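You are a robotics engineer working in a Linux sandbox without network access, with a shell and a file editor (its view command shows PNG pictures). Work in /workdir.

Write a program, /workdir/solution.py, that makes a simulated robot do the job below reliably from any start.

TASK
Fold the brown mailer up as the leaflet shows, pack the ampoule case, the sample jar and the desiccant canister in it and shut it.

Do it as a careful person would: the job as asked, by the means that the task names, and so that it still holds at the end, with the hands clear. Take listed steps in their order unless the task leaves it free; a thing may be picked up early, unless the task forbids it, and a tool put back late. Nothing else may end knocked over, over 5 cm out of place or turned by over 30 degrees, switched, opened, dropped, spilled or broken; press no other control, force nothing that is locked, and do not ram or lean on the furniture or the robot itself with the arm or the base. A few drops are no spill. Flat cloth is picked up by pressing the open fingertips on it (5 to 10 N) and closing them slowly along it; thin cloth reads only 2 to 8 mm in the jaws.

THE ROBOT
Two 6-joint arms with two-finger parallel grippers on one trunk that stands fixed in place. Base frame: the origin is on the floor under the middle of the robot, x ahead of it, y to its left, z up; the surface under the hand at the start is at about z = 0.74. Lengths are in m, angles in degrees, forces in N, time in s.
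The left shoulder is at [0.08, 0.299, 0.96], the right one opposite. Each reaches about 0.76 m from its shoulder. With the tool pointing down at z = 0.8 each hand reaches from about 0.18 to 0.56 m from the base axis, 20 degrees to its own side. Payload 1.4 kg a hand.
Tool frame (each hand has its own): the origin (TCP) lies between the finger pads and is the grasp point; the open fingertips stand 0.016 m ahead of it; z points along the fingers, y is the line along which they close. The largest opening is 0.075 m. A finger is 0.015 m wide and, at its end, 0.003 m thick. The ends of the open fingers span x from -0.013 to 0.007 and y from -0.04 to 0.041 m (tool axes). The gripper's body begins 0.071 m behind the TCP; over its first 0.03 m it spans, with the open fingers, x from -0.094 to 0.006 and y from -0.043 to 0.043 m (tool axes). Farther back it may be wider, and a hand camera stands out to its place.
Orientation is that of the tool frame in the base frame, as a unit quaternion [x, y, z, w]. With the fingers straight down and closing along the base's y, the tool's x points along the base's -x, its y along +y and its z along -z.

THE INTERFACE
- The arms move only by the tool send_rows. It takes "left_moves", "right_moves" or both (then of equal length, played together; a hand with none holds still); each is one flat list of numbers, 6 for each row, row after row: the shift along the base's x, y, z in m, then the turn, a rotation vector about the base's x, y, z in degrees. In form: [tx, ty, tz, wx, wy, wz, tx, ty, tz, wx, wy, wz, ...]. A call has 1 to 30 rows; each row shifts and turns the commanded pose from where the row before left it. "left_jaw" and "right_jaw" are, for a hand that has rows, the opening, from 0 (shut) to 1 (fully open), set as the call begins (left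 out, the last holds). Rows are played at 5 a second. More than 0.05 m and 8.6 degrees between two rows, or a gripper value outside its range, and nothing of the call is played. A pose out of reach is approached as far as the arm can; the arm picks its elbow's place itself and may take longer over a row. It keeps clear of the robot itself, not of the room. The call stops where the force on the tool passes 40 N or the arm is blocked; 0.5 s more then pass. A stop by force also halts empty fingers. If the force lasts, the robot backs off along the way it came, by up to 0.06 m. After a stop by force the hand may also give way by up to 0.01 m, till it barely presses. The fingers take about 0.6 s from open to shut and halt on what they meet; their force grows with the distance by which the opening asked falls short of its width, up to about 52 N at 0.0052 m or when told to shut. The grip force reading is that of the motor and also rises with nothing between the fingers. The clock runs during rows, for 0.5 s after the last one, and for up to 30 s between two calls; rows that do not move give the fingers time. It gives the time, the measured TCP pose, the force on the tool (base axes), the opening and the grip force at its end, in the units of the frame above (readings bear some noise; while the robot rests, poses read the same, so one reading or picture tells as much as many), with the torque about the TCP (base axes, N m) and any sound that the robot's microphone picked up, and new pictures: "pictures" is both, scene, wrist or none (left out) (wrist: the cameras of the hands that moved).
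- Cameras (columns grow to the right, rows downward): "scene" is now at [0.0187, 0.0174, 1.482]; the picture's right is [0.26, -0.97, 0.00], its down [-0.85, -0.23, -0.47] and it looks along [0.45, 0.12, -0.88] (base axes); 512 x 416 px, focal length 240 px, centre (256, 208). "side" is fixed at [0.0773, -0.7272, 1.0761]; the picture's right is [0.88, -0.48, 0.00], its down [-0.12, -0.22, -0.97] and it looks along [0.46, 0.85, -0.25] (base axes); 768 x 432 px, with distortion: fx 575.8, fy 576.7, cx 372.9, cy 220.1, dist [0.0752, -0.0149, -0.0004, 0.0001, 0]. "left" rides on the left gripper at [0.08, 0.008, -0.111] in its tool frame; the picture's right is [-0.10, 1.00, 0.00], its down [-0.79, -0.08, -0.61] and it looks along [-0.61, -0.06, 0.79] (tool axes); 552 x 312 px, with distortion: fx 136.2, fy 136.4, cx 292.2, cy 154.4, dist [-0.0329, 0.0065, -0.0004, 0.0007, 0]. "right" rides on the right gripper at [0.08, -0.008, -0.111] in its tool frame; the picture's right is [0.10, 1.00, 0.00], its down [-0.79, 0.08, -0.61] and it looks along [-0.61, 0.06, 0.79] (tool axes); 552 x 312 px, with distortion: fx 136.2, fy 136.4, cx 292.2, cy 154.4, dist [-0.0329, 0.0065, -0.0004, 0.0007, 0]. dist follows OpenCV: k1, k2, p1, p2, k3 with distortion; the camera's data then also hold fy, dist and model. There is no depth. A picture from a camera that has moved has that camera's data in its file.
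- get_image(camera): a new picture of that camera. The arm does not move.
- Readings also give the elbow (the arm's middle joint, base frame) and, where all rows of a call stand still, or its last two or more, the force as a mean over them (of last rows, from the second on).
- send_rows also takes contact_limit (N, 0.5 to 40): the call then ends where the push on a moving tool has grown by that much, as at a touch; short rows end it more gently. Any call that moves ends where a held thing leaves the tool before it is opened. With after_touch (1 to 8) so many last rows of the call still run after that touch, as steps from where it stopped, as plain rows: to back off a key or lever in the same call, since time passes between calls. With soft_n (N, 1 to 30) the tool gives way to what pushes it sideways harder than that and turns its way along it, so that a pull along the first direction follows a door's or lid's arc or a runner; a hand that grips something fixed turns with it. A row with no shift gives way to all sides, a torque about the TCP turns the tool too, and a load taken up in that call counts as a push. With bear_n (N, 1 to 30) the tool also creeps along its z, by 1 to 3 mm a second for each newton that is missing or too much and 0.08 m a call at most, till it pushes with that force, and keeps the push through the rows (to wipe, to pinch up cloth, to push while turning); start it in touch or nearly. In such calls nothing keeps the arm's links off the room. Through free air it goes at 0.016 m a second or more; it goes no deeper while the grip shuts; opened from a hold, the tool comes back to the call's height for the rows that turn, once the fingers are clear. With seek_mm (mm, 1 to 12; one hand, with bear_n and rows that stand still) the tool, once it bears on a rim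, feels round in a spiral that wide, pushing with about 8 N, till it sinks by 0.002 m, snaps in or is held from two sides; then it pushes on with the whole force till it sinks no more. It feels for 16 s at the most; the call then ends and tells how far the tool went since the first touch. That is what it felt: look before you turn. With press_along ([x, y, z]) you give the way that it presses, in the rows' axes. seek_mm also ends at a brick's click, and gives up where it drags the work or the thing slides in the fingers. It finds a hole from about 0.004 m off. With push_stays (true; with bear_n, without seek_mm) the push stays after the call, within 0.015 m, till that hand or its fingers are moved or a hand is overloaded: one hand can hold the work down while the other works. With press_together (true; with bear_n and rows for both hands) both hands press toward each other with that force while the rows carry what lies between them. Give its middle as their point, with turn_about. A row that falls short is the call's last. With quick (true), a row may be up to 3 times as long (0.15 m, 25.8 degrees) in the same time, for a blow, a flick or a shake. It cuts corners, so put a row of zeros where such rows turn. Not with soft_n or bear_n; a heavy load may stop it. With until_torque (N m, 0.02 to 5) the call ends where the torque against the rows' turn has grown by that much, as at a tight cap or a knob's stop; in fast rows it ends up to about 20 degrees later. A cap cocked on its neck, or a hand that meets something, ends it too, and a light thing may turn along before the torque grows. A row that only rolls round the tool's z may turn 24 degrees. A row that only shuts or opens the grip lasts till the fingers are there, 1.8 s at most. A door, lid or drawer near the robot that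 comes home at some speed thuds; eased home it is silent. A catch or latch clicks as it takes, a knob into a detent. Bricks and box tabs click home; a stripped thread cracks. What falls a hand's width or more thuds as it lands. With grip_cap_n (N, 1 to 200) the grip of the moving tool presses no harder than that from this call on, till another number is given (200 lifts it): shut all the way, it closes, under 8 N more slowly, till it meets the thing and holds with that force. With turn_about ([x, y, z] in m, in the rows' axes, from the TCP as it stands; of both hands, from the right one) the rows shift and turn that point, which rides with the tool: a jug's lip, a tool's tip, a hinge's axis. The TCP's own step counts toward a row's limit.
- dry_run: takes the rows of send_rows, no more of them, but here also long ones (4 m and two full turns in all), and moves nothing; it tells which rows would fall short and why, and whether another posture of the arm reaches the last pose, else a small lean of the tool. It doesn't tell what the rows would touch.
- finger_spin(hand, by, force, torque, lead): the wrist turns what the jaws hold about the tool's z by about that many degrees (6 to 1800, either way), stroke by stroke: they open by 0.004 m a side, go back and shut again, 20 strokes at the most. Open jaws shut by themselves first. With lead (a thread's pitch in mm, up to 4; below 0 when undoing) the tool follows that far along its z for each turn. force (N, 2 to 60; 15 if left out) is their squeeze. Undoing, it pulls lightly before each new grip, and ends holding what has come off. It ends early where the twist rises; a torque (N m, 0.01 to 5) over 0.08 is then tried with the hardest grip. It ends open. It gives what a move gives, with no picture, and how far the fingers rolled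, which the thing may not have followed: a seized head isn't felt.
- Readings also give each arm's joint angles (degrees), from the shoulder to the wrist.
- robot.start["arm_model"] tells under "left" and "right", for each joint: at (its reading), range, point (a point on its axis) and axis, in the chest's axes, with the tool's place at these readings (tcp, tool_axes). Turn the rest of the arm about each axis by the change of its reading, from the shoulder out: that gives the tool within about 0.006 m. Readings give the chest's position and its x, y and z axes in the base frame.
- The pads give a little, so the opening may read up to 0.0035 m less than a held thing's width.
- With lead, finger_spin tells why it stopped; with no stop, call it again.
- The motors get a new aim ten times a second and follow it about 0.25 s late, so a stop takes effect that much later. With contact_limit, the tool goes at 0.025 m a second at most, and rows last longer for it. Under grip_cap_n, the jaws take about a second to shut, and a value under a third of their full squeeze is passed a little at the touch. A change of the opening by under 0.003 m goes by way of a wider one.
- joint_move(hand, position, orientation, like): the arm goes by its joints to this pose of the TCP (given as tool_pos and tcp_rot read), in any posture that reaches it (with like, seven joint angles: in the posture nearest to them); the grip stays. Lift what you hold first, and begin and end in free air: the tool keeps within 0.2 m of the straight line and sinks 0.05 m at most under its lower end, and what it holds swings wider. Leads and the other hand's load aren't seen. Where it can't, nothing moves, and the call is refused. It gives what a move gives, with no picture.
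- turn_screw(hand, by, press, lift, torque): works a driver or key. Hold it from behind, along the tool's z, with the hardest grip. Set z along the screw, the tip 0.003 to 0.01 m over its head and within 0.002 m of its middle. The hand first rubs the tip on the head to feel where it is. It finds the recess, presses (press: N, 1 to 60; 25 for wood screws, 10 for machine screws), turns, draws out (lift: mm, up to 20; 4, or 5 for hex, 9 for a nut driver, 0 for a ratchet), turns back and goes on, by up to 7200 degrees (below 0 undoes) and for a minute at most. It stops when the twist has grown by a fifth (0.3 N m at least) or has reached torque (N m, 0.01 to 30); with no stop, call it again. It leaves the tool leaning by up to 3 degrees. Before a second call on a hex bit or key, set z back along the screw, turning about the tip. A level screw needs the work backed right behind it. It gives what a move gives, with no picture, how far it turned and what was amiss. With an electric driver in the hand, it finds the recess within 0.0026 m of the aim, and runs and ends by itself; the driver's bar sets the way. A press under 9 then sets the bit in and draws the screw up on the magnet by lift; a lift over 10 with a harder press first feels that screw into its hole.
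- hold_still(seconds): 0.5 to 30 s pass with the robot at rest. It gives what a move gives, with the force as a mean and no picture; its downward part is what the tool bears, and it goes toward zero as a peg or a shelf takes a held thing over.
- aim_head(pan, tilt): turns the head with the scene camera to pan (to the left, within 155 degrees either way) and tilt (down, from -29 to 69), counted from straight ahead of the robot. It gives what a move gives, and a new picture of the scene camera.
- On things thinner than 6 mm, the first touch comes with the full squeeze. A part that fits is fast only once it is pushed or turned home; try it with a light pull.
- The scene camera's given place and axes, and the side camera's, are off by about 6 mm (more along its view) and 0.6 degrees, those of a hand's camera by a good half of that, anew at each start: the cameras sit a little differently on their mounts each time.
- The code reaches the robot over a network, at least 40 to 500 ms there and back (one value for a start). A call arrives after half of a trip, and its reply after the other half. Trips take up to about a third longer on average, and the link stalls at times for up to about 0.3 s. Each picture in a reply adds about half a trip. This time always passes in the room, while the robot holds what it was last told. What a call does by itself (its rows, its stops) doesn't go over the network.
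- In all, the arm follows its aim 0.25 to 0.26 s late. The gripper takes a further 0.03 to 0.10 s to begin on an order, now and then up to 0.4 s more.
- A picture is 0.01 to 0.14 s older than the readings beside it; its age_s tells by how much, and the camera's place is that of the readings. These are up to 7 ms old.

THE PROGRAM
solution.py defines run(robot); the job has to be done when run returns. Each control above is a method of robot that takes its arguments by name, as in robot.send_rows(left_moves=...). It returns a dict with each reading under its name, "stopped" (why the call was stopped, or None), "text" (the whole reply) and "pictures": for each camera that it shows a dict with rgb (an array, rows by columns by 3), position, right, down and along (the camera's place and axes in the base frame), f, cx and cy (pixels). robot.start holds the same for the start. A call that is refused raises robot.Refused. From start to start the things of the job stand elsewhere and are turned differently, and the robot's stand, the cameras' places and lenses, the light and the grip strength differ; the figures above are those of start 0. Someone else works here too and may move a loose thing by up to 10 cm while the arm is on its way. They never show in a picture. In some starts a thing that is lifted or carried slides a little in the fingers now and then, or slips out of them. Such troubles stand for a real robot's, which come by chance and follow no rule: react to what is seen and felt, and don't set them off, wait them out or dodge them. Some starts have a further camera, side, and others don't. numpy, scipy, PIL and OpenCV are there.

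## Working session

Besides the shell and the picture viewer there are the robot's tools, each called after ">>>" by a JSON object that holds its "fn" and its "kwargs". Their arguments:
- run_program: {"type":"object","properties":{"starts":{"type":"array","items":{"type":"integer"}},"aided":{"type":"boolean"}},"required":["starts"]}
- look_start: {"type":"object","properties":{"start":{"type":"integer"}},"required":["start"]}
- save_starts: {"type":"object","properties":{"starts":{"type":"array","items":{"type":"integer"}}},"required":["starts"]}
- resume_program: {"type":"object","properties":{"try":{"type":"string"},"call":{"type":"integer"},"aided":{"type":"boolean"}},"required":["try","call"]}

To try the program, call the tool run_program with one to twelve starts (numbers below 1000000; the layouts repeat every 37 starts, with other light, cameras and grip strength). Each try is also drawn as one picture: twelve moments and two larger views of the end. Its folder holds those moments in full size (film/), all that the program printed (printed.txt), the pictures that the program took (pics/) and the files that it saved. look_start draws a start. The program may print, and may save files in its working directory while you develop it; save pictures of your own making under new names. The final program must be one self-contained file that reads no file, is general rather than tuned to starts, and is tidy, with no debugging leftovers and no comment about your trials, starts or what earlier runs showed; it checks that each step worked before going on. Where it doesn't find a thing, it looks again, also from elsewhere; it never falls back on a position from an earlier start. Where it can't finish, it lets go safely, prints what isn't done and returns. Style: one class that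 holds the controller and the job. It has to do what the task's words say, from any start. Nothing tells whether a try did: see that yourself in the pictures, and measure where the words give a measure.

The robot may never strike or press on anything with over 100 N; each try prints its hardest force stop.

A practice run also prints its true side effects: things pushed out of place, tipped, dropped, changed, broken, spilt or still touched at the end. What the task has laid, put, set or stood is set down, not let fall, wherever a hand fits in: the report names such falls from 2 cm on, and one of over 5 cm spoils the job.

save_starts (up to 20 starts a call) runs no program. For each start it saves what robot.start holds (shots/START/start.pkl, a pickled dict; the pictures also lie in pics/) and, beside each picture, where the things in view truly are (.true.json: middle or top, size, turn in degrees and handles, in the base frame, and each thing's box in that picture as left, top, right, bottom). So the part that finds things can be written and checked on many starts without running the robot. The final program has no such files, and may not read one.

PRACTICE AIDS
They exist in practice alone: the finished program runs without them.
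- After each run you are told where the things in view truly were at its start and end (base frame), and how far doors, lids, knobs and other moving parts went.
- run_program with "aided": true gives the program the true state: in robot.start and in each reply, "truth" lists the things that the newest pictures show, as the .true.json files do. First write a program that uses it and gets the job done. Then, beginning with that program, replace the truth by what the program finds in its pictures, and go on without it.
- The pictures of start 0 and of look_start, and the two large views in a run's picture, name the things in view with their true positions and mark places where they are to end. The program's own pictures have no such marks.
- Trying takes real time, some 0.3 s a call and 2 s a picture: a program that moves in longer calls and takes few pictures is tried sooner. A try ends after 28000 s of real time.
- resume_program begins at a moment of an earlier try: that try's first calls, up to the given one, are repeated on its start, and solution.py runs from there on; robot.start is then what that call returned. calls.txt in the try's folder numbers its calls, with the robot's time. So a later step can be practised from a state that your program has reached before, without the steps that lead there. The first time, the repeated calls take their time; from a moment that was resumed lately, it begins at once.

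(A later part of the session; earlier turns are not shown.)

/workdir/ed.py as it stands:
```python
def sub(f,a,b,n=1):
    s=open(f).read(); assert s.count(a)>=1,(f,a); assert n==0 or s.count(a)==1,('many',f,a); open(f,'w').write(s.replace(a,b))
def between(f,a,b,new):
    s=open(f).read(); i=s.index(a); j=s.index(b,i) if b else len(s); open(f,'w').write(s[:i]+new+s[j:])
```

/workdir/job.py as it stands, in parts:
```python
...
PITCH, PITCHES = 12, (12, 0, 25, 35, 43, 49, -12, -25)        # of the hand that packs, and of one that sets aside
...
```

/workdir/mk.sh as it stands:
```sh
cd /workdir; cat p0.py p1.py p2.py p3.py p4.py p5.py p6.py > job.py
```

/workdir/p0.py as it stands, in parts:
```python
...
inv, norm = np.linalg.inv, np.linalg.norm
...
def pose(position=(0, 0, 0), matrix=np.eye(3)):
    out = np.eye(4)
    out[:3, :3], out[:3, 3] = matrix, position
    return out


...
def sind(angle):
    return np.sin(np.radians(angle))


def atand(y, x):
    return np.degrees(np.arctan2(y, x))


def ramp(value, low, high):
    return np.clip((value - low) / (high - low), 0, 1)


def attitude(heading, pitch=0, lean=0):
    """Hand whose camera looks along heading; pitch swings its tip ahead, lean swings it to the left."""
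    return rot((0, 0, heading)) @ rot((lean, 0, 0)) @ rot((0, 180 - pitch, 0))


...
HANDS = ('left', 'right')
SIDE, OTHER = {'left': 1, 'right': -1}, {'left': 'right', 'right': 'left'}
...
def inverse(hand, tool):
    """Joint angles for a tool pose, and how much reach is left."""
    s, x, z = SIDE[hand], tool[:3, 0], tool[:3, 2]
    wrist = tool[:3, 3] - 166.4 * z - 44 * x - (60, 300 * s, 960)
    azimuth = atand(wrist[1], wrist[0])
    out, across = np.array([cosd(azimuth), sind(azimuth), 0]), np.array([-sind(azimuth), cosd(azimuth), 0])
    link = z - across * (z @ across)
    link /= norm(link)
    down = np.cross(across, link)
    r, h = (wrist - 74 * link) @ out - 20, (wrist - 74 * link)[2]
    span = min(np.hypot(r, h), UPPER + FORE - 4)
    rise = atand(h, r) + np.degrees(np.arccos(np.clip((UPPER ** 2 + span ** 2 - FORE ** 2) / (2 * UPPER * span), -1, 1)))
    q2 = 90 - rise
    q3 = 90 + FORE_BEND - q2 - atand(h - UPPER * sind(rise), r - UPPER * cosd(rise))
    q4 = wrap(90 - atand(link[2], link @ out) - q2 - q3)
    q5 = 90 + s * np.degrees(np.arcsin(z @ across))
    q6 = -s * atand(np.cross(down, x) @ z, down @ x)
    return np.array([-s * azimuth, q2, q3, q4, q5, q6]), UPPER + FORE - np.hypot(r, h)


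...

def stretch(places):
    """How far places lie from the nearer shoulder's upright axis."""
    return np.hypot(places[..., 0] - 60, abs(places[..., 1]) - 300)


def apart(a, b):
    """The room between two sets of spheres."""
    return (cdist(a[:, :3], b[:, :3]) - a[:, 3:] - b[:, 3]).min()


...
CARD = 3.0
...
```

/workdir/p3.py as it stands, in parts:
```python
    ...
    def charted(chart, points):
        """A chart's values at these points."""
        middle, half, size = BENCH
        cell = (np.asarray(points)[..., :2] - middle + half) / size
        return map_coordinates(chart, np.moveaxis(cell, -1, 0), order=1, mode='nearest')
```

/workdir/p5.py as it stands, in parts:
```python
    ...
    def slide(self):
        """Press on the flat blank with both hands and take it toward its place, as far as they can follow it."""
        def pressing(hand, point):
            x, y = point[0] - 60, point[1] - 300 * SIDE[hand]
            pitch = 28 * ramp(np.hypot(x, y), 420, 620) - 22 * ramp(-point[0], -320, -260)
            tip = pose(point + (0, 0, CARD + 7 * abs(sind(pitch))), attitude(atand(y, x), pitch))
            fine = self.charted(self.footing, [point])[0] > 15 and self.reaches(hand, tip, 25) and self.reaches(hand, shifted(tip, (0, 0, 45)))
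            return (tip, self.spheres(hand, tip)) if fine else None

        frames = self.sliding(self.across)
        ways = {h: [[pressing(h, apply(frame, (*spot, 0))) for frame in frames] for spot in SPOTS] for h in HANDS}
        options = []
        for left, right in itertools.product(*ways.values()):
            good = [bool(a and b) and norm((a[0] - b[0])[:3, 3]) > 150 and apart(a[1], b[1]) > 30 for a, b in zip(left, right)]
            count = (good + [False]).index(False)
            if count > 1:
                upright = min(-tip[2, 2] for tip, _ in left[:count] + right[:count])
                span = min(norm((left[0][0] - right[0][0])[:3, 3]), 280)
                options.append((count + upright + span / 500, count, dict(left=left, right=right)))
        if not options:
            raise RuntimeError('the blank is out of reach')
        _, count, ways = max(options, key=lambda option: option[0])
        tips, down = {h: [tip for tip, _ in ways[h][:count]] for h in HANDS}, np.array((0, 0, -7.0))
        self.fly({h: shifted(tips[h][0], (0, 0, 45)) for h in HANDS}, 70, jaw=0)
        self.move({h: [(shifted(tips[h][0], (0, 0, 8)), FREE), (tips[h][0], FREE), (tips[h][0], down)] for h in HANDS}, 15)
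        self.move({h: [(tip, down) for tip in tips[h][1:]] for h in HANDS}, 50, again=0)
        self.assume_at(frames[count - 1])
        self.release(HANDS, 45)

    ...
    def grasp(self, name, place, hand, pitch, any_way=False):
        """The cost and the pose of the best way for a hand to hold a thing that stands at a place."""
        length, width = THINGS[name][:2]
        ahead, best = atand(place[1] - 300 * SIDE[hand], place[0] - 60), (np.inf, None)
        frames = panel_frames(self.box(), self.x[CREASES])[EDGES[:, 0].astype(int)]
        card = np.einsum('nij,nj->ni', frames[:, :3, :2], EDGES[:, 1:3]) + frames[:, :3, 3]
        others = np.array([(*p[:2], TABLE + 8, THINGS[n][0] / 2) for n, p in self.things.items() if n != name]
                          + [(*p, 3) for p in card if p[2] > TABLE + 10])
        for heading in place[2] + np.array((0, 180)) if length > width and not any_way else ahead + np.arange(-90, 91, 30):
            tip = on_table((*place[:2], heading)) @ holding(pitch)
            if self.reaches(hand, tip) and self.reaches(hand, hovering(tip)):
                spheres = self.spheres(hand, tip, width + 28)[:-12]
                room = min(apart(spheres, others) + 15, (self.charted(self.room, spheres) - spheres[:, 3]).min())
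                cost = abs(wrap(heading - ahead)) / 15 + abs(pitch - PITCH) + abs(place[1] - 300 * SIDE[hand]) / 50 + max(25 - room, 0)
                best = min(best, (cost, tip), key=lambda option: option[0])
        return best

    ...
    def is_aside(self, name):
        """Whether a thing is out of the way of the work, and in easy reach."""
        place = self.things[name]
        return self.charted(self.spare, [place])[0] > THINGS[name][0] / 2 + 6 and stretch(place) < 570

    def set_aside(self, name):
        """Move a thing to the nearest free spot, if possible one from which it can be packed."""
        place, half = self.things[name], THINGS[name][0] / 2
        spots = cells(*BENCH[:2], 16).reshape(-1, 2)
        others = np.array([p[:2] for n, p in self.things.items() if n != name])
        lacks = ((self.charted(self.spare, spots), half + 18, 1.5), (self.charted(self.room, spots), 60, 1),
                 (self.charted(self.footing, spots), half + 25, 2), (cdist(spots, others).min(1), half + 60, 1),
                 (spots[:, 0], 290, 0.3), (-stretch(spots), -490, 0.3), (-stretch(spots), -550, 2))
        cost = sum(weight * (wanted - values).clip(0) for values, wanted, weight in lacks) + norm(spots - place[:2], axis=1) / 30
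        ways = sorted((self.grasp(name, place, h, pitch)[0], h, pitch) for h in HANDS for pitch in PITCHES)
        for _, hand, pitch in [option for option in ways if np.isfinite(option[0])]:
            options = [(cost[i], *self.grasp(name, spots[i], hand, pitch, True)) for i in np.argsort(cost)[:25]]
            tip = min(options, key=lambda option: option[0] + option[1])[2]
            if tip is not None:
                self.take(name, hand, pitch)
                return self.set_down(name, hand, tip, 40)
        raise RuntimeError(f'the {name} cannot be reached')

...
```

```bash
cd /workdir; python - <<'E'
from ed import *
between('p5.py',"        lacks = ((self.charted(self.spare, spots)","            tip = min(options",'''        lacks = ((self.charted(self.spare, spots), half + 18, 1.5), (self.charted(self.room, spots), 60, 1),
                 (self.charted(self.footing, spots), half + 25, 2), (cdist(spots, others).min(1), half + 60, 1), (spots[:, 0], 305, 0.5))
        crowding = sum(weight * (wanted - values).clip(0) for values, wanted, weight in lacks)
        ways = sorted((self.grasp(name, place, h, pitch)[0], h, pitch) for h in HANDS for pitch in PITCHES)
        for _, hand, pitch in [option for option in ways if np.isfinite(option[0])]:
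            far = stretch(hand, spots)
            cost = crowding + 0.3 * (far - 490).clip(0) + 2 * (far - 550).clip(0) + norm(spots - place[:2], axis=1) / 30
            options = [(cost[i], *self.grasp(name, spots[i], hand, pitch, True)) for i in np.argsort(cost)[:25]]
''')
sub('p5.py',"and stretch(place) < 570","and min(stretch(h, place) for h in HANDS) < 570")
between('p0.py',"def stretch(","def apart(",'''def stretch(hand, places):
    """How far places lie from the upright axis of an arm's shoulder."""
    return np.hypot(places[..., 0] - 60, places[..., 1] - 300 * SIDE[hand])


def bearing(hand, place):
    return atand(place[1] - 300 * SIDE[hand], place[0] - 60)


''')
sub('p5.py',"atand(place[1] - 300 * SIDE[hand], place[0] - 60), (np.inf","bearing(hand, place), (np.inf")
sub('p5.py',"abs(place[1] - 300 * SIDE[hand]) / 50","stretch(hand, place) / 50")
between('p5.py',"            x, y = point[0] - 60","            fine =",'''            pitch = 28 * ramp(stretch(hand, point), 420, 620) - 22 * ramp(-point[0], -320, -260)
            tip = pose(point + (0, 0, CARD + 7 * abs(sind(pitch))), attitude(bearing(hand, point), pitch))
''')
between('p5.py',"                span = min(","        if not options",'''                abreast = min((left[i][0] - right[i][0])[1, 3] for i in (0, count - 1))
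                options.append((count + upright + min(abreast, 220) / 100, count, dict(left=left, right=right)))
''')
sub('p5.py',"apart(a[1], b[1]) > 30","apart(a[1], b[1]) > 40")
E
sh mk.sh; OMP_NUM_THREADS=1 python t11.py | grep -v "^Setback\|^miss"
```

```text
12 527,-24,142 [444 -20 172] [446 -35 -90] 4.0s
   take ampoule case right 12 301,-314,127 -> 304,-448,-31
   take desiccant canister left 35 646,75,5 -> 592,176,-43
   slide 444,-20,172 ['122,0', '0,245']
   2.8 1.5 {}
23 425,6,-143 [444 -20 172] [446 -35 -90] 3.7s
   take ampoule case right 12 405,-288,36 -> 368,-464,-58
   take desiccant canister left 49 706,96,7 -> 593,240,-6
   take sample jar left 35 672,230,30 -> 593,176,-13
   take sample jar left 25 593,176,-13 -> 592,176,-13
   take sample jar left 25 592,176,-13 -> 592,176,-13
   take sample jar left 25 592,176,-13 -> 592,176,-13
   FAIL could not manage setting the sample jar aside
   0.0 7.4 {}
6 251,36,-111 [396 100 180] [422  70 -90] 3.9s
   take desiccant canister left 12 321,300,0 -> 320,352,11
   slide 396,100,180 ['-122,0', '100,175']
   2.0 2.2 {}
21 444,-70,-1 [408 120 180] [422  70 -90] 3.6s
   take ampoule case right 12 421,-273,-20 -> 528,-272,3
   take desiccant canister left 12 297,224,40 -> 320,368,-15
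   take sample jar left 12 435,250,32 -> 560,304,0
   slide 356,82,-108 ['-100,175', '55,20']
   slide 408,120,180 ['-70,-80', '100,175']
   4.5 5.2 {}
16 567,206,32 [432 140 180] [422  55 -90] 3.5s
   take ampoule case right 25 376,-140,-58 -> 416,-304,-61
   take desiccant canister left 35 647,390,32 -> 496,512,26
   slide 486,95,101 ['100,175', '-185,0']
   slide 432,140,-180 ['122,0', '-50,238']
   2.8 5.0 {'rlim': (3, 'slide:1125')}
13 375,-77,37 [408 100 180] [422  70 -90] 4.0s
   take desiccant canister left 12 358,290,43 -> 320,352,11
   take sample jar left 12 442,254,7 -> 416,480,27
   slide 455,73,121 ['112,80', '-185,0']
   slide 408,100,180 ['70,-80', '-100,175']
   4.0 4.4 {}
32 416,25,-72 [420 100 180] [422  55 -90] 3.1s
   slide 410,99,-169 ['-122,0', '112,80']
   slide 420,100,180 ['0,-80', '100,175']
   0.2 2.9 {}
2 392,21,-162 [408 100 180] [422  70 -90] 3.7s
   take desiccant canister left 12 316,301,42 -> 320,352,11
   take sample jar left 12 355,208,41 -> 368,416,21
   slide 408,100,180 ['0,-80', '50,140']
   3.8 1.2 {}
```

>>> {"fn": "run_program", "kwargs": {"starts": [0,6,12,16], "aided": true}}

```text
start 0: the program ran to its end; ended at 163 s after 60 calls; force stops 1, the hardest at 40 N; side effects: none; picture: runs/062_start0/film.png
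truly, at the start (base frame, m): brown mailer middle [0.449, 0.107, 0.742], turned -72.0 degrees; ampoule case middle [0.337, -0.204, 0.749], turned 98.0 degrees; brown mailer inside top [0.453, 0.108, 0.743], turned -72.0 degrees; sample jar middle [0.33, 0.352, 0.752], turned -32.0 degrees; desiccant canister middle [0.508, 0.336, 0.748], turned 88.0 degrees; brown mailer right front ear middle [0.407, -0.026, 0.741], turned to -0.0 degrees (shut 90.0, open 0.0); brown mailer front wall middle [0.371, 0.082, 0.741], turned to 0.0 degrees (shut 90.0, open 0.0); brown mailer left inner wall middle [0.391, 0.285, 0.742], turned to 0.0 degrees (shut 90.0, open 0.0); brown mailer left wall top middle [0.401, 0.254, 0.742], turned to -0.0 degrees (shut 90.0, open 0.0); brown mailer left front ear middle [0.336, 0.19, 0.741], turned to -0.0 degrees (shut 90.0, open 0.0); brown mailer right outer wall middle [0.487, -0.009, 0.742], turned to 0.0 degrees (shut 90.0, open 0.0); brown mailer left outer wall middle [0.411, 0.224, 0.742], turned to -0.0 degrees (shut 90.0, open 0.0); brown mailer right wall top middle [0.497, -0.04, 0.742], turned to 0.0 degrees (shut 90.0, open 0.0); brown mailer right inner wall middle [0.507, -0.07, 0.742], turned to 0.0 degrees (shut 90.0, open 0.0); brown mailer left back ear middle [0.492, 0.241, 0.742], turned to 0.0 degrees (shut 90.0, open 0.0); brown mailer right back ear middle [0.562, 0.025, 0.742], turned to 0.0 degrees (shut 90.0, open 0.0)
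truly, at the end (base frame, m): brown mailer middle [0.403, 0.083, 0.742], turned -166.0 degrees; ampoule case middle [0.319, -0.373, 0.749], turned -15.0 degrees; brown mailer inside top [0.404, 0.079, 0.743], turned -166.0 degrees; sample jar middle [0.33, 0.352, 0.752], turned -32.0 degrees; desiccant canister middle [0.508, 0.336, 0.748], turned 88.0 degrees; brown mailer front wall middle [0.383, 0.164, 0.742], turned to 0.0 degrees (shut 90.0, open 0.0); brown mailer right front ear middle [0.273, 0.135, 0.742], turned to 0.2 degrees (shut 90.0, open 0.0); brown mailer left front ear middle [0.494, 0.19, 0.742], turned to 0.2 degrees (shut 90.0, open 0.0); hose plug middle [0.44, -0.455, 0.747], turned -180.0 degrees; brown mailer right lid wing middle [0.342, -0.102, 0.742], turned to 0.3 degrees (shut 90.0, open 0.0); brown mailer tuck flap middle [0.46, -0.152, 0.742], turned to 0.5 degrees (shut 90.0, open 0.0); hose plug middle [0.395, -0.495, 0.747], turned -180.0 degrees; brown mailer right outer wall middle [0.284, 0.054, 0.742], turned to 0.0 degrees (shut 90.0, open 0.0); hose plug middle [0.35, -0.54, 0.747], turned -180.0 degrees; brown mailer right wall top middle [0.252, 0.046, 0.742], turned to 0.3 degrees (shut 90.0, open 0.0); brown mailer left outer wall middle [0.522, 0.112, 0.742], turned to 0.1 degrees (shut 90.0, open 0.0)
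truly, parts that move: brown mailer right front ear turns from 90 (shut) to 0 (open) degrees: -0 at the start, -0 to 0.2 on the way, 0.2 at the end; brown mailer front wall turns from 90 (shut) to 0 (open) degrees: 0 at the start, 0 to 0.1 on the way, 0 at the end; brown mailer left inner wall turns from 90 (shut) to 0 (open) degrees: 0 at the start, 0 to 0.3 on the way, 0.2 at the end; brown mailer left wall top turns from 90 (shut) to 0 (open) degrees: -0 at the start, -0.2 to -0 on the way, -0.1 at the end; brown mailer left front ear turns from 90 (shut) to 0 (open) degrees: -0 at the start, -0 to 0.2 on the way, 0.2 at the end; brown mailer right outer wall turns from 90 (shut) to 0 (open) degrees: 0 at the start, 0 to 0.1 on the way, 0 at the end; brown mailer left outer wall turns from 90 (shut) to 0 (open) degrees: -0 at the start, -0.2 to 0.1 on the way, 0.1 at the end; brown mailer right wall top turns from 90 (shut) to 0 (open) degrees: 0 at the start, 0 to 0.5 on the way, 0.3 at the end
Setback with laying out the blank: stopped in row 6 (right hand): the force on the tool passed its limit at 40 N (the readings are from after the stop); the commanded pose is now the measured one
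Gave up: could not manage laying out the blank. Not done: laying out the blank.

start 6: the program ran to its end; ended at 151 s after 74 calls; force stops 1, the hardest at 40 N; side effects: none; picture: runs/062_start6/film.png
truly, at the start (base frame, m): brown mailer middle [0.247, 0.033, 0.741], turned -111.0 degrees; ampoule case middle [0.232, -0.244, 0.749], turned -32.0 degrees; brown mailer inside top [0.251, 0.032, 0.743], turned -111.0 degrees; sample jar middle [0.187, 0.215, 0.752], turned 166.0 degrees; desiccant canister middle [0.316, 0.301, 0.748], turned 20.0 degrees; brown mailer right back ear middle [0.283, -0.102, 0.741], turned to 0.0 degrees (shut 90.0, open 0.0); brown mailer back wall middle [0.325, 0.004, 0.741], turned to -0.0 degrees (shut 90.0, open 0.0); brown mailer right outer wall middle [0.204, -0.081, 0.741], turned to -0.0 degrees (shut 90.0, open 0.0); brown mailer right wall top middle [0.192, -0.111, 0.741], turned to 0.0 degrees (shut 90.0, open 0.0); brown mailer right lid wing middle [0.365, -0.122, 0.741], turned to 0.0 degrees (shut 90.0, open 0.0); brown mailer lid middle [0.401, -0.025, 0.741], turned to -0.0 degrees (shut 90.0, open 0.0); brown mailer right inner wall middle [0.181, -0.141, 0.741], turned to 0.0 degrees (shut 90.0, open 0.0); brown mailer right front ear middle [0.131, -0.044, 0.741], turned to -0.0 degrees (shut 90.0, open 0.0); brown mailer front wall middle [0.17, 0.063, 0.741], turned to -0.0 degrees (shut 90.0, open 0.0); brown mailer left inner wall middle [0.314, 0.208, 0.741], turned to 0.0 degrees (shut 90.0, open 0.0); brown mailer left wall top middle [0.302, 0.178, 0.741], turned to 0.0 degrees (shut 90.0, open 0.0)
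truly, at the end (base frame, m): brown mailer middle [0.247, 0.033, 0.741], turned -111.0 degrees; ampoule case middle [0.232, -0.244, 0.749], turned -32.0 degrees; brown mailer inside top [0.251, 0.032, 0.743], turned -111.0 degrees; sample jar middle [0.187, 0.215, 0.752], turned 166.0 degrees; desiccant canister middle [0.387, 0.357, 0.748], turned 23.0 degrees; brown mailer left inner wall middle [0.314, 0.208, 0.741], turned to 0.0 degrees (shut 90.0, open 0.0); brown mailer left wall top middle [0.302, 0.178, 0.741], turned to 0.0 degrees (shut 90.0, open 0.0); brown mailer left outer wall middle [0.291, 0.148, 0.741], turned to -0.0 degrees (shut 90.0, open 0.0); hose plug middle [0.34, -0.455, 0.747], turned -180.0 degrees; brown mailer left front ear middle [0.211, 0.168, 0.741], turned to -0.0 degrees (shut 90.0, open 0.0); brown mailer right lid wing middle [0.365, -0.122, 0.741], turned to 0.0 degrees (shut 90.0, open 0.0); brown mailer left back ear middle [0.364, 0.11, 0.741], turned to 0.0 degrees (shut 90.0, open 0.0); brown mailer right back ear middle [0.283, -0.102, 0.741], turned to 0.0 degrees (shut 90.0, open 0.0); hose plug middle [0.295, -0.495, 0.747], turned -180.0 degrees; brown mailer right inner wall middle [0.181, -0.141, 0.741], turned to 0.0 degrees (shut 90.0, open 0.0); brown mailer right wall top middle [0.192, -0.111, 0.741], turned to 0.0 degrees (shut 90.0, open 0.0)
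truly, parts that move: brown mailer right back ear turns from 90 (shut) to 0 (open) degrees: 0 at the start, 0 to 0 on the way, 0 at the end; brown mailer back wall turns from 90 (shut) to 0 (open) degrees: -0 at the start, -0 to -0 on the way, -0 at the end; brown mailer right outer wall turns from 90 (shut) to 0 (open) degrees: -0 at the start, -0 to -0 on the way, -0 at the end; brown mailer right wall top turns from 90 (shut) to 0 (open) degrees: 0 at the start, 0 to 0 on the way, 0 at the end; brown mailer right lid wing turns from 90 (shut) to 0 (open) degrees: 0 at the start, 0 to 0 on the way, 0 at the end; brown mailer lid turns from 90 (shut) to 0 (open) degrees: -0 at the start, -0 to -0 on the way, -0 at the end; brown mailer right inner wall turns from 90 (shut) to 0 (open) degrees: 0 at the start, 0 to 0 on the way, 0 at the end; brown mailer right front ear turns from 90 (shut) to 0 (open) degrees: -0 at the start, -0 to -0 on the way, -0 at the end
Setback with setting the desiccant canister aside: the desiccant canister is not in the fingers
Setback with setting the sample jar aside: stopped in row 14 (right hand): the force on the tool passed its limit at 40 N (the readings are from after the stop); the commanded pose is now the measured one
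Setback with setting the sample jar aside: the sample jar is not where it was
Setback with setting the sample jar aside: the sample jar is not where it was
Setback with setting the sample jar aside: the sample jar is not where it was
Gave up: could not manage setting the sample jar aside. Not done: clearing the bench, laying out the blank.

start 12: the program ran to its end; ended at 103 s after 51 calls; force stops 0; side effects: none; picture: runs/062_start12/film.png
truly, at the start (base frame, m): brown mailer middle [0.525, -0.029, 0.741], turned 143.0 degrees; ampoule case middle [0.301, -0.314, 0.749], turned 127.0 degrees; brown mailer inside top [0.522, -0.032, 0.743], turned 143.0 degrees; sample jar middle [0.588, 0.229, 0.752], turned -6.0 degrees; desiccant canister middle [0.645, 0.071, 0.748], turned 145.0 degrees; brown mailer right inner wall middle [0.376, 0.084, 0.741], turned to -0.0 degrees (shut 90.0, open 0.0); brown mailer right wall top middle [0.402, 0.065, 0.741], turned to -0.0 degrees (shut 90.0, open 0.0); brown mailer right lid wing middle [0.343, -0.098, 0.741], turned to 0.0 degrees (shut 90.0, open 0.0); brown mailer right outer wall middle [0.427, 0.045, 0.741], turned to -0.0 degrees (shut 90.0, open 0.0); brown mailer right back ear middle [0.385, -0.025, 0.741], turned to 0.0 degrees (shut 90.0, open 0.0); brown mailer tuck flap middle [0.378, -0.222, 0.741], turned to -0.0 degrees (shut 90.0, open 0.0); brown mailer lid middle [0.425, -0.16, 0.741], turned to -0.0 degrees (shut 90.0, open 0.0); brown mailer right front ear middle [0.484, 0.105, 0.741], turned to -0.0 degrees (shut 90.0, open 0.0); brown mailer back wall middle [0.474, -0.095, 0.741], turned to -0.0 degrees (shut 90.0, open 0.0); brown mailer left lid wing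 middle [0.507, -0.223, 0.741], turned to 0.0 degrees (shut 90.0, open 0.0); brown mailer front wall middle [0.575, 0.037, 0.741], turned to 0.0 degrees (shut 90.0, open 0.0)
truly, at the end (base frame, m): brown mailer middle [0.525, -0.029, 0.741], turned 143.0 degrees; ampoule case middle [0.301, -0.314, 0.749], turned 127.0 degrees; brown mailer inside top [0.522, -0.032, 0.743], turned 143.0 degrees; sample jar middle [0.588, 0.229, 0.752], turned -6.0 degrees; desiccant canister middle [0.593, 0.152, 0.748], turned 153.0 degrees; brown mailer tuck flap middle [0.378, -0.222, 0.741], turned to -0.0 degrees (shut 90.0, open 0.0); brown mailer lid middle [0.425, -0.16, 0.741], turned to -0.0 degrees (shut 90.0, open 0.0); brown mailer left lid wing middle [0.507, -0.223, 0.741], turned to 0.0 degrees (shut 90.0, open 0.0); brown mailer right lid wing middle [0.343, -0.098, 0.741], turned to 0.0 degrees (shut 90.0, open 0.0); brown mailer right inner wall middle [0.376, 0.084, 0.741], turned to -0.0 degrees (shut 90.0, open 0.0); brown mailer right wall top middle [0.402, 0.065, 0.741], turned to -0.0 degrees (shut 90.0, open 0.0); brown mailer right front ear middle [0.484, 0.105, 0.741], turned to -0.0 degrees (shut 90.0, open 0.0); leaflet middle [0.64, -0.409, 0.873], turned -138.0 degrees; brown mailer back wall middle [0.474, -0.095, 0.741], turned to -0.0 degrees (shut 90.0, open 0.0); brown mailer right outer wall middle [0.427, 0.045, 0.741], turned to -0.0 degrees (shut 90.0, open 0.0); brown mailer left back ear middle [0.566, -0.163, 0.741], turned to 0.0 degrees (shut 90.0, open 0.0)
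truly, parts that move: brown mailer right inner wall turns from 90 (shut) to 0 (open) degrees: -0 at the start, -0 to -0 on the way, -0 at the end; brown mailer right wall top turns from 90 (shut) to 0 (open) degrees: -0 at the start, -0 to -0 on the way, -0 at the end; brown mailer right lid wing turns from 90 (shut) to 0 (open) degrees: 0 at the start, 0 to 0 on the way, 0 at the end; brown mailer right outer wall turns from 90 (shut) to 0 (open) degrees: -0 at the start, -0 to -0 on the way, -0 at the end; brown mailer right back ear turns from 90 (shut) to 0 (open) degrees: 0 at the start, 0 to 0 on the way, 0 at the end; brown mailer tuck flap turns from 90 (shut) to 0 (open) degrees: -0 at the start, -0 to -0 on the way, -0 at the end; brown mailer lid turns from 90 (shut) to 0 (open) degrees: -0 at the start, -0 to -0 on the way, -0 at the end; brown mailer right front ear turns from 90 (shut) to 0 (open) degrees: -0 at the start, -0 to -0 on the way, -0 at the end
Gave up: could not manage setting the desiccant canister aside. Not done: clearing the bench, laying out the blank.

start 16: the program ran to its end; ended at 195 s after 67 calls; force stops 0; side effects: none; picture: runs/062_start16/film.png
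truly, at the start (base frame, m): brown mailer middle [0.558, 0.219, 0.741], turned 33.0 degrees; ampoule case middle [0.374, -0.132, 0.749], turned -56.0 degrees; brown mailer inside top [0.556, 0.223, 0.743], turned 33.0 degrees; sample jar middle [0.386, 0.519, 0.752], turned -30.0 degrees; desiccant canister middle [0.637, 0.405, 0.748], turned 83.0 degrees; brown mailer left inner wall middle [0.402, 0.117, 0.741], turned to 0.0 degrees (shut 90.0, open 0.0); brown mailer left wall top middle [0.429, 0.134, 0.741], turned to 0.0 degrees (shut 90.0, open 0.0); brown mailer left lid wing middle [0.381, 0.3, 0.741], turned to 0.0 degrees (shut 90.0, open 0.0); brown mailer left outer wall middle [0.456, 0.152, 0.741], turned to -0.0 degrees (shut 90.0, open 0.0); brown mailer left front ear middle [0.508, 0.089, 0.741], turned to -0.0 degrees (shut 90.0, open 0.0); brown mailer tuck flap middle [0.424, 0.422, 0.741], turned to -0.0 degrees (shut 90.0, open 0.0); brown mailer left back ear middle [0.418, 0.225, 0.741], turned to 0.0 degrees (shut 90.0, open 0.0); brown mailer lid middle [0.467, 0.357, 0.741], turned to -0.0 degrees (shut 90.0, open 0.0); brown mailer back wall middle [0.512, 0.289, 0.741], turned to -0.0 degrees (shut 90.0, open 0.0); brown mailer right lid wing middle [0.553, 0.414, 0.741], turned to 0.0 degrees (shut 90.0, open 0.0); brown mailer front wall middle [0.603, 0.15, 0.741], turned to 0.0 degrees (shut 90.0, open 0.0)
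truly, at the end (base frame, m): brown mailer middle [0.435, 0.176, 0.742], turned 173.0 degrees; ampoule case middle [0.459, -0.269, 0.749], turned -176.0 degrees; brown mailer inside top [0.435, 0.172, 0.743], turned 173.0 degrees; sample jar middle [0.386, 0.519, 0.752], turned -30.0 degrees; desiccant canister middle [0.35, 0.45, 0.748], turned 100.0 degrees; brown mailer right front ear middle [0.332, 0.27, 0.742], turned to 0.5 degrees (shut 90.0, open 0.0); brown mailer right outer wall middle [0.314, 0.19, 0.742], turned to 0.0 degrees (shut 90.0, open 0.0); brown mailer right wall top middle [0.281, 0.194, 0.742], turned to 0.2 degrees (shut 90.0, open 0.0); brown mailer right inner wall middle [0.25, 0.197, 0.742], turned to -0.0 degrees (shut 90.0, open 0.0); brown mailer front wall middle [0.445, 0.258, 0.742], turned to 0.0 degrees (shut 90.0, open 0.0); hose plug middle [0.445, -0.395, 0.747], turned -180.0 degrees; hose plug middle [0.4, -0.44, 0.747], turned -180.0 degrees; hose plug middle [0.49, -0.355, 0.747], turned -180.0 degrees; hose plug middle [0.355, -0.475, 0.747], turned -180.0 degrees; brown mailer right back ear middle [0.313, 0.108, 0.742], turned to 0.1 degrees (shut 90.0, open 0.0); brown mailer back wall middle [0.426, 0.093, 0.742], turned to 0.0 degrees (shut 90.0, open 0.0)
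truly, parts that move: brown mailer left inner wall turns from 90 (shut) to 0 (open) degrees: 0 at the start, 0 to 0.4 on the way, 0.3 at the end; brown mailer left wall top turns from 90 (shut) to 0 (open) degrees: 0 at the start, -0.3 to 0 on the way, -0.3 at the end; brown mailer left lid wing turns from 90 (shut) to 0 (open) degrees: 0 at the start, 0 to 0.3 on the way, 0.3 at the end; brown mailer left outer wall turns from 90 (shut) to 0 (open) degrees: -0 at the start, -0 to 0.1 on the way, 0 at the end; brown mailer left front ear turns from 90 (shut) to 0 (open) degrees: -0 at the start, -0 to 0.5 on the way, 0.5 at the end; brown mailer tuck flap turns from 90 (shut) to 0 (open) degrees: -0 at the start, -0 to 0.1 on the way, 0 at the end; brown mailer left back ear turns from 90 (shut) to 0 (open) degrees: 0 at the start, 0 to 0.6 on the way, 0.6 at the end; brown mailer lid turns from 90 (shut) to 0 (open) degrees: -0 at the start, -0 to 0.1 on the way, -0 at the end
Gave up: could not manage laying out the blank. Not done: laying out the blank.
```

```bash
cd /workdir; for s in 0 6; do echo "#### $s"; cut -c1-210 runs/062_start$s/out.txt; done
```

```text
#### 0
== stage 0 call 0 t=0
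1 survey/park L 328,293,321 e-2,1,1 F0,0,0 g75 R 332,-290,321 e2,2,1 F0,0,0 g75 M=449,107,-72/0 cas=337,-204,9,98/0 jar=330,352,12,-32/0 can=508,336,8,88/0
2 SEARCH 455,110,-70
2 SEE 450,111,-72 err 1,4,0 s:273/273/283 0.6s 
3 fit s:246/249/283 451,111,-72
3 fit l:237/245/272 449,111,-72
3 fit r:242/248/270 452,108,-72
4 fit s:211/212/283 452,108,-72
4 fit l:189/193/279 452,110,-72
4 fit r:217/226/282 451,109,-72
5 calibrate/fly L -158,38,69 e-1,-1,-1 F0,0,1 g20 R 168,-67,67 e1,-1,-3 F0,0,1 g20 front=180
5 fit s:233/234/283 452,109,-72
5 fit l:220/229/291 452,109,-72
5 fit r:206/212/281 452,108,-72
6 look_round/park L -211,-60,321 e1,-1,1 F0,0,0 g20 R 345,-243,322 e2,-3,2 F-1,1,-1 g20 front=0
6 find case s0.94 338,-204,-80 err 1,0,2
6 find canister s0.68 509,335,30 err 1,-1
6 find jar s0.92 333,353,17 err 3,1
6 SEE 453,109,-72 err 4,2,0 s:273/273/283 l:280/284/285 r:273/276/278 1.5s 
PLACES [408  80 180] [422  55 -90]
== stage 1 call 6 t=20
-- setting the ampoule case aside call 6 t=20 cpu=10
8 find case r0.97 338,-203,-82 err 1,1,0
9 take R 261,-209,2 e-1,-2,-4 F0,0,3 g58 
10 take grip 29.4 cas=333,-205,9,98/0
11 set_down/fly R 409,-279,29 e-2,-2,-1 F0,0,0 g29 front=180 cas=317,-372,36,-15/1
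12 set_down R 409,-280,3 e-2,-3,-2 F0,0,-2 g29 cas=316,-372,9,-15/0
13 set_down R 410,-278,4 e-1,-1,-2 F0,0,2 g29 cas=318,-372,10,-15/0
14 set_down grip 46.5 cas=319,-373,9,-15/0
15 set_down R 416,-269,75 e0,-1,2 F0,0,-1 g46 
16 find case s0.83 l-0.11 r0.96 320,-368,-15 err 1,5,0
17 clear_bench/stand_by L -199,60,130 e-1,-2,0 F0,0,1 g20 R 160,-59,128 e-1,-3,-2 F0,0,2 g46 front=0
17 SEE 453,110,-72 err 4,3,0 s:259/259/283 l:205/210/291 r:206/210/286 1.4s 
== stage 2 call 17 t=54
-- laying out the blank call 17 t=54 cpu=16
19 slide L -185,2,3 e0,2,0 F0,0,-7 R 124,0,8 e2,0,3 F0,0,-7 
20 slide L -67,46,4 e-34,-51,0 F5,7,-14 R 62,-190,8 e18,11,3 F-4,-3,-8 M=388,45,-120/0
21 slide/release L -185,0,47 e0,0,-2 F0,0,0 R 122,8,48 e0,8,-2 F0,-2,2 M=394,45,-124/0
22 SEARCH 400,45,-126
22 SEE 398,47,-124 err 4,2,0 s:282/283/285 l:208/211/279 r:201/206/287 2.4s 
-- laying out the blank call 22 t=70 cpu=20
24 slide L -69,-81,2 e1,-1,-1 F0,0,-6 R 98,177,7 e-2,2,4 F0,0,-9 
25 STOP slide stopped in row 6 (right hand): the force on the tool passed its limit at 40 N (the readings are from after the stop); the commanded pose is now the measured one
25 slide L -99,-91,5 e39,-94,2 F0,0,0 R 148,66,2 e-20,61,-1 F0,0,0 M=391,65,-141/0
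!! Setback with laying out the blank: stopped in row 6 (right hand): the force on the tool passed its limit at 40 N (the readings are from after the stop); the commanded pose is now the measured one
26 let_go L -99,-91,5 e0,0,0 F0,0,0 R 148,66,2 e0,0,0 F0,0,0 
27 let_go grip 0.0 
28 let_go grip 0.0 
29 let_go/release L -102,-78,73 e-3,13,-2 F0,-2,1 R 153,68,72 e4,1,0 F0,0,1 
30 until/stand_by L -145,-84,126 e-5,11,-4 F1,-4,5 R 197,132,127 e1,-1,-3 F0,0,0 
30 SEARCH 395,65,-141
30 SEE 396,66,-141 err 5,1,0 s:279/280/285 l:216/220/281 r:171/176/284 2.2s 
-- laying out the blank call 30 t=87 cpu=24
31 slide/fly L -78,-69,46 e-8,11,-2 F2,-3,4 R 52,139,48 e2,-1,0 F0,0,0 
32 slide L -78,-69,3 e-8,11,0 F2,-2,-4 R 51,140,6 e1,0,3 F0,0,-8 
33 slide L -99,-52,4 e24,-31,0 F-3,4,-10 R 85,94,6 e-23,19,3 F3,-4,-5 M=387,75,-156/0
34 slide/release L -81,-75,45 e-11,5,-4 F3,-1,4 R 50,144,46 e0,4,-2 F0,-1,1 M=394,75,-159/0
35 until/stand_by L -12,-166,127 e-12,4,-3 F3,-2,3 R 0,293,130 e0,3,0 F-1,-1,-2 
35 SEARCH 395,75,-158
35 SEE 398,77,-159 err 4,2,0 s:274/278/288 l:212/214/280 r:164/168/283 2.5s 
-- laying out the blank call 35 t=100 cpu=28
36 slide/fly L -11,-75,42 e-11,5,-6 F3,-2,7 R 51,138,46 e1,-2,-2 F0,1,0 
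37 slide L -11,-73,2 e-11,7,-1 F2,-1,-3 R 51,139,5 e1,-1,2 F0,0,-8 
38 slide L -20,-78,3 e20,-5,0 F-3,0,-7 R 60,126,6 e-27,12,3 F4,-3,-6 M=395,80,-162/0
39 slide/release L -12,-74,45 e-12,6,-3 F3,-1,3 R 49,143,46 e-1,3,-2 F0,-1,0 M=399,81,-163/0
40 until/stand_by L -12,-165,127 e-12,5,-3 F3,-2,3 R 2,287,127 e2,-3,-3 F0,1,0 
40 SEARCH 400,80,-163
40 SEE 403,83,-163 err 4,2,0 s:275/281/290 l:212/216/280 r:149/153/283 2.7s 
-- laying out the blank call 40 t=114 cpu=32
41 slide/fly L -10,-72,44 e-10,8,-4 F3,-2,5 R 50,141,47 e0,1,-1 F0,0,-1 
42 slide L -10,-73,2 e-10,7,-1 F2,-2,-3 R 51,141,5 e1,1,2 F0,0,-8 
43 slide L -13,-76,2 e14,-4,-1 F-2,0,-7 R 57,135,5 e-27,11,2 F4,-3,-6 M=399,83,-164/0
44 slide/release L -12,-77,45 e-12,3,-3 F3,-1,4 R 50,142,50 e0,2,2 F0,-1,-2 M=400,84,-165/0
45 until/stand_by L -13,-167,126 e-13,3,-4 F3,-2,4 R -1,289,128 e-1,-1,-2 F-1,0,-2 
45 SEARCH 400,85,-163
45 SEE 404,86,-165 err 4,2,0 s:277/284/291 l:215/216/281 r:151/154/282 2.5s 
-- laying out the blank call 45 t=127 cpu=36
46 slide/fly L -12,-74,47 e-12,6,-1 F3,-1,3 R 49,138,46 e-1,-2,-2 F0,1,0 
47 slide L -10,-75,2 e-10,5,-1 F3,-1,-2 R 52,140,5 e2,0,2 F0,0,-8 
48 slide L -11,-78,2 e12,-7,-1 F-1,1,-6 R 53,140,5 e-29,11,2 F4,-3,-5 
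49 slide/release L -11,-77,48 e-11,3,0 F3,-1,3 R 51,144,48 e1,4,0 F0,-1,0 M=401,83,-166/0
50 until/stand_by L -13,-168,128 e-13,2,-2 F3,-1,3 R 0,293,125 e0,3,-5 F0,0,1 
50 SEARCH 405,85,-168
50 SEE 405,85,-166 err 4,2,0 s:278/285/291 l:216/218/282 r:148/150/281 2.4s 
-- laying out the blank call 50 t=140 cpu=39
51 slide/fly L -13,-74,45 e-13,6,-3 F3,-1,4 R 53,140,48 e3,0,0 F0,0,0 
52 slide L -11,-75,2 e-11,5,-1 F3,-1,-3 R 53,140,4 e3,0,1 F0,0,-7 
53 slide L -12,-77,2 e9,-6,-1 F-1,1,-6 R 52,140,5 e-29,11,2 F4,-3,-7 
54 slide/release L -13,-77,47 e-13,3,-1 F3,-1,3 R 51,141,44 e1,1,-4 F0,0,1 M=403,83,-166/0
55 until/stand_by L -13,-166,127 e-13,4,-3 F3,-2,4 R 3,293,125 e3,3,-5 F0,0,2 
55 SEARCH 410,85,-168
55 SEE 407,85,-166 err 4,2,0 s:279/285/291 l:216/217/282 r:151/153/281 2.7s 
!! Gave up: could not manage laying out the blank. Not done: laying out the blank.
56 let_go L -64,-146,125 e-12,7,-1 F3,-3,3 R 76,291,123 e4,1,-2 F0,0,1 
57 let_go grip 0.0 
58 let_go grip 0.0 
59 let_go/release L -63,-148,192 e-10,5,-4 F3,-3,3 R 73,292,191 e1,2,-4 F-1,0,0 
60 work/park L 15,-213,318 e-11,6,-2 F7,-2,5 R 168,348,320 e4,0,0 F-1,0,-1 
END call 60 t=164 cpu=43 
#### 6
== stage 0 call 0 t=0
1 survey/park L 329,292,321 e-1,0,1 F1,0,-1 g75 R 330,-292,321 e0,0,1 F-1,0,0 g75 front=180 M=247,33,-111/0 cas=232,-244,9,-32/0 jar=187,215,12,166/0 can=316,301,8,20/0
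2 SEARCH 255,35,-110
2 SEE 252,36,-111 err 5,3,0 s:199/201/287 0.5s 
3 fit s:194/195/287 252,36,-111
3 fit l:161/164/166 249,36,-111
3 fit r:172/176/179 248,35,-112
4 fit s:181/182/287 248,35,-112
4 fit l:166/168/178 247,35,-111
4 fit r:151/161/185 247,32,-111
5 fit s:195/197/287 247,32,-111
5 fit l:158/167/291 247,32,-111
5 fit r:187/191/279 247,32,-111
6 find case s0.84 228,-243,144 err -4,1,-4
6 find canister s0.65 316,297,41 err 0,-4
6 find jar s0.16 NOT
7 find jar s0.18 l0.18 r0.47 561,-604,-52 err 374,-819
7 SEE 247,32,-111 err 0,-1,0 s:199/200/287 l:197/199/201 r:199/201/202 1.8s 
PLACES [384 100 180] [422  55 -90]
== stage 1 call 7 t=25
-- setting the desiccant canister aside call 7 t=25 cpu=11
8 take/park R 274,195,319 e2,0,-1 F0,-1,1 g20 front=0
9 find canister l0.93 315,299,-7 err -1,-2
10 take L -274,-36,6 e0,-2,0 F0,0,0 g58 can=414,317,8,18/0
11 take grip 0.0 
!! Setback with setting the desiccant canister aside: the desiccant canister is not in the fingers
12 let_go L -272,-38,5 e1,-2,0 F0,0,0 R 276,195,322 e2,0,2 F0,0,-1 g20 
13 let_go grip 0.0 
14 let_go grip 19.7 
18 find canister s0.38 l0.36 r0.79 417,313,67 err 3,-4
-- setting the desiccant canister aside call 18 t=47 cpu=13
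20 find canister l0.94 414,316,-4 err 0,-1
21 take L -324,50,3 e0,-1,-2 F0,0,1 g58 
22 take grip 28.8 can=414,320,9,17/0
23 set_down/fly L -348,11,32 e-1,0,1 F0,0,-1 g29 can=387,356,38,23/1
24 set_down L -346,6,3 e1,-5,-3 F0,0,-1 g29 can=381,356,9,23/0
25 set_down L -348,8,4 e-1,-3,-1 F0,0,1 g29 can=384,357,9,23/0
26 set_down grip 45.9 can=387,357,8,23/0
27 set_down L -354,18,73 e-1,-2,-1 F0,0,0 g46 
28 find canister s0.56 l0.94 r0.76 386,355,4 err -1,-2
-- setting the sample jar aside call 28 t=69 cpu=16
29 take/park L -272,-16,323 e1,0,3 F-1,1,-2 g46 front=180
30 STOP take/fly stopped in row 14 (right hand): the force on the tool passed its limit at 40 N (the readings are from after the stop); the commanded pose is now the measured one
30 take/fly R 480,521,81 e1,3,6 F0,0,0 g65 front=0
!! Setback with setting the sample jar aside: stopped in row 14 (right hand): the force on the tool passed its limit at 40 N (the readings are from after the stop); the commanded pose is now the measured one
31 let_go L -272,-16,323 e0,0,0 F0,0,0 g46 R 480,521,81 e0,0,0 F0,0,0 g65 
32 let_go grip 45.9 
33 let_go grip 64.6 
34 let_go/release R 475,506,151 e-5,-15,1 F0,-1,1 g65 
37 find jar s0.14 l0.41 r-0.12 522,-744,-58 err 335,-959
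-- setting the sample jar aside call 37 t=83 cpu=18
39 take/fly R 611,531,88 e5,8,16 F0,0,-2 g65 
39 find jar r-0.05 NOT
!! Setback with setting the sample jar aside: the sample jar is not where it was
40 let_go L -275,-17,320 e-1,-1,0 F0,0,0 g46 R 613,532,92 e3,2,4 F0,0,0 g65 
41 let_go grip 45.9 
42 let_go grip 64.6 
46 find jar s0.06 l0.15 r-0.12 NOT
47 look_round/park L -273,-18,320 e0,-2,0 F0,0,0 g46 R 271,193,324 e0,-1,4 F0,1,-2 g65 front=180
47 find jar s0.24 NOT
48 find jar s0.09 l0.20 r0.45 557,-601,-50 err 370,-816
-- setting the sample jar aside call 48 t=103 cpu=21
50 take/fly R 481,515,86 e3,2,11 F0,0,-2 g65 front=0
50 find jar r-0.05 NOT
!! Setback with setting the sample jar aside: the sample jar is not where it was
51 let_go L -272,-19,323 e0,-1,1 F0,0,0 g46 R 482,513,86 e1,-1,0 F0,0,0 g65 
52 let_go grip 45.9 
53 let_go grip 64.6 
54 let_go/release R 480,504,154 e-1,-11,-2 F0,1,0 g65 
57 find jar s0.13 l0.15 r-0.12 NOT
58 look_round/park L -274,-15,320 e-1,1,0 F0,0,0 g46 R 273,192,319 e2,-2,-1 F0,0,0 g65 front=180
58 find jar s0.24 NOT
59 find jar s0.10 l0.16 r0.47 556,-601,-53 err 369,-816
-- setting the sample jar aside call 59 t=124 cpu=24
61 take/fly R 481,514,85 e3,3,10 F0,2,-3 g65 front=0
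61 find jar r-0.07 NOT
!! Setback with setting the sample jar aside: the sample jar is not where it was
62 let_go L -271,-19,320 e1,-1,0 F0,0,0 g46 R 482,512,88 e1,-2,2 F0,1,-1 g65 
63 let_go grip 45.9 
64 let_go grip 64.6 
65 let_go/release R 481,504,163 e0,-10,7 F0,2,-2 g65 
68 find jar s0.14 l0.37 r-0.12 NOT
69 look_round/park L -271,-17,317 e2,-1,-3 F0,0,1 g46 R 273,193,321 e2,-1,1 F0,0,0 g65 front=180
69 find jar s0.21 NOT
70 find jar s0.13 l0.16 r0.48 556,-602,-52 err 369,-817
!! Gave up: could not manage setting the sample jar aside. Not done: clearing the bench, laying out the blank.
71 let_go L -187,16,200 e0,0,0 F0,0,0 g46 R 184,157,198 e-1,-1,-1 F0,0,1 g65 
72 let_go grip 45.9 
73 let_go grip 64.6 
END call 74 t=151 cpu=27 
```

```bash
cd /workdir; for s in 12 16; do echo "#### $s"; grep -v " fit \|let_go\|/park\|set_down [LR]" runs/062_start$s/out.txt | cut -c1-170 | head -48; done
```

```text
#### 12
== stage 0 call 0 t=0
2 SEARCH 540,-30,140
2 SEE 527,-24,142 err 2,5,-1 s:284/285/287 0.5s 
5 calibrate/fly L 171,-89,68 e1,0,-2 F0,0,1 g20 R -35,182,69 e1,1,-1 F0,0,1 g20 front=0
6 find case s0.95 297,-310,-52 err -4,4,1
6 find canister s0.70 638,74,5 err -7,3
6 find jar s0.88 584,231,7 err -4,2
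6 SEE 521,-24,143 err -4,5,0 s:283/284/287 l:282/287/291 r:266/270/283 1.0s 
PLACES [444 -20 172] [446 -35 -90]
== stage 1 call 6 t=19
-- setting the desiccant canister aside call 6 t=19 cpu=9
8 take/fly L -20,-143,76 e-1,2,2 F0,0,0 g58 front=0
8 find canister l0.83 642,76,-24 err -3,5
9 take L -38,-152,10 e-1,1,2 F0,0,0 g58 
10 take grip 28.7 can=644,68,8,146/0
11 set_down/fly L 54,-189,32 e1,1,-1 F1,0,1 g29 can=596,152,37,152/0
14 set_down grip 45.9 can=596,152,8,152/0
16 find canister s0.62 l0.81 r0.69 594,159,-22 err -2,7
-- setting the desiccant canister aside call 16 t=43 cpu=11
18 find canister l0.92 593,158,-20 err -3,6
19 take L 52,-187,8 e-1,2,1 F0,0,0 g58 
20 take grip 28.8 can=596,151,9,153/0
21 set_down/fly L 54,-189,31 e-1,1,-1 F0,0,0 g29 can=595,151,36,153/0
24 set_down grip 45.8 can=599,150,8,153/0
26 find canister s0.70 l0.90 r0.68 599,157,-19 err 0,7
-- setting the desiccant canister aside call 26 t=60 cpu=13
28 find canister l0.92 597,155,-18 err -2,5
29 take L 45,-185,7 e-3,3,0 F0,-1,0 g58 
30 take grip 29.0 can=599,148,9,153/0
31 set_down/fly L 56,-187,29 e0,2,-3 F1,0,1 g29 can=592,151,34,153/0
34 set_down grip 45.5 can=594,152,8,153/0
36 find canister s0.68 l0.91 r0.68 594,159,-19 err 0,7
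-- setting the desiccant canister aside call 36 t=78 cpu=15
38 find canister l0.91 592,156,-19 err -2,4
39 take L 51,-184,7 e-2,3,0 F1,0,1 g58 
40 take grip 28.8 can=594,150,9,153/0
41 set_down/fly L 54,-188,29 e-1,2,-3 F1,0,1 g29 can=593,151,34,153/0
44 set_down grip 46.0 can=593,152,8,153/0
46 find canister s0.69 l0.91 r0.70 593,159,-19 err 0,7
!! Gave up: could not manage setting the desiccant canister aside. Not done: clearing the bench, laying out the blank.
END call 51 t=103 cpu=17 
#### 16
== stage 0 call 0 t=0
2 SEARCH 585,215,30
2 SEE 567,205,32 err 9,-14,-1 s:286/287/288 0.5s 
5 calibrate/fly L -70,113,69 e0,1,-1 F0,0,1 g20 R -256,-174,67 e-1,-1,-3 F0,0,1 g20 front=180
6 find case s0.95 373,-131,-57 err -1,1,-1
6 find canister s0.83 638,400,32 err 1,-5
6 find jar s0.85 390,517,38 err 4,-2
6 SEE 560,214,33 err 2,-5,0 s:285/287/288 l:283/284/285 r:274/280/282 1.5s 
PLACES [420 180 180] [422  55 -90]
== stage 1 call 6 t=21
-- setting the ampoule case aside call 6 t=21 cpu=10
8 find case r0.91 372,-134,-57 err -2,-2,-1
9 take R -349,-187,6 e-2,2,-1 F0,-1,1 g58 front=0
10 take grip 29.6 cas=372,-133,9,-56/0
11 set_down/fly R -348,-356,31 e-1,-1,-1 F0,1,1 g30 front=180 cas=459,-268,36,-176/0
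14 set_down grip 46.2 cas=459,-269,9,-176/0
16 find case s0.27 l0.72 r0.93 463,-273,4 err 4,-4,0
-- setting the desiccant canister aside call 16 t=52 cpu=15
18 take/fly L 162,117,74 e0,2,-1 F0,0,0 g58 front=0
18 find canister l0.90 641,404,6 err 4,-1
19 take L 172,116,9 e1,2,2 F0,0,0 g58 
20 take grip 29.1 can=637,408,8,83/0
21 set_down/fly L -48,309,32 e-2,0,0 F0,0,0 g29 can=348,449,39,100/1
24 set_down grip 45.7 can=350,450,8,100/0
26 find canister s0.84 l0.92 r-0.12 352,448,23 err 2,-2
27 clear_bench/stand_by L 9,214,129 e-1,-1,-1 F0,0,1 g46 R -231,-151,130 e0,2,0 F0,0,0 g46 front=180
27 SEE 559,215,33 err 1,-4,0 s:286/287/288 l:227/229/285 r:118/143/279 1.8s 
== stage 2 call 27 t=80
-- laying out the blank call 27 t=80 cpu=18
29 slide L 111,81,6 e-1,1,0 F0,0,-7 R -186,3,5 e-1,3,0 F1,0,-8 
30 slide L -150,104,3 e19,-11,0 F-3,1,-5 R -200,-182,5 e-54,10,0 F10,-1,-15 front=1 Lbe=1 M=460,143,83/0
31 slide/release L 112,79,49 e0,-1,1 F0,0,-1 R -181,3,42 e4,3,-8 F-1,0,2 M=460,145,84/0
32 SEARCH 460,145,85
32 SEE 462,142,84 err 2,-3,0 s:280/284/287 l:217/242/294 r:209/212/289 2.5s 
-- laying out the blank call 32 t=99 cpu=24
33 slide/fly L 121,0,49 e-1,0,1 F0,0,0 R -49,142,49 e1,2,0 F0,0,0 front=0
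34 slide L 122,0,4 e0,0,1 F0,0,-7 R -48,143,3 e2,3,-1 F0,0,-7 
35 slide L 29,150,4 e9,-18,0 F-3,3,-7 R -115,18,4 e-15,37,-1 F3,-7,-13 M=466,170,137/0
36 slide/release L 120,0,49 e-2,0,0 F0,0,0 R -47,141,45 e3,1,-5 F0,0,1 M=474,178,140/0
37 SEARCH 475,170,138
37 SEE 476,174,140 err 2,-4,0 s:281/286/287 l:219/229/287 r:165/169/281 2.5s 
-- laying out the blank call 37 t=115 cpu=28
39 slide L -1,-79,4 e-1,1,1 F0,0,-7 R -48,237,3 e2,-1,0 F0,0,-7 
40 slide L 74,-44,4 e-24,-15,1 F3,2,-5 R -119,212,4 e27,31,0 F-4,-5,-11 M=443,182,161/0
41 slide/release L -1,-79,49 e-1,1,1 F0,0,-1 R -48,237,46 e2,-1,-3 F0,0,1 M=446,184,164/0
42 SEARCH 450,180,163
42 SEE 448,181,163 err 2,-3,-1 s:283/286/286 l:196/225/285 r:156/163/279 2.8s 
-- laying out the blank call 42 t=130 cpu=33
```

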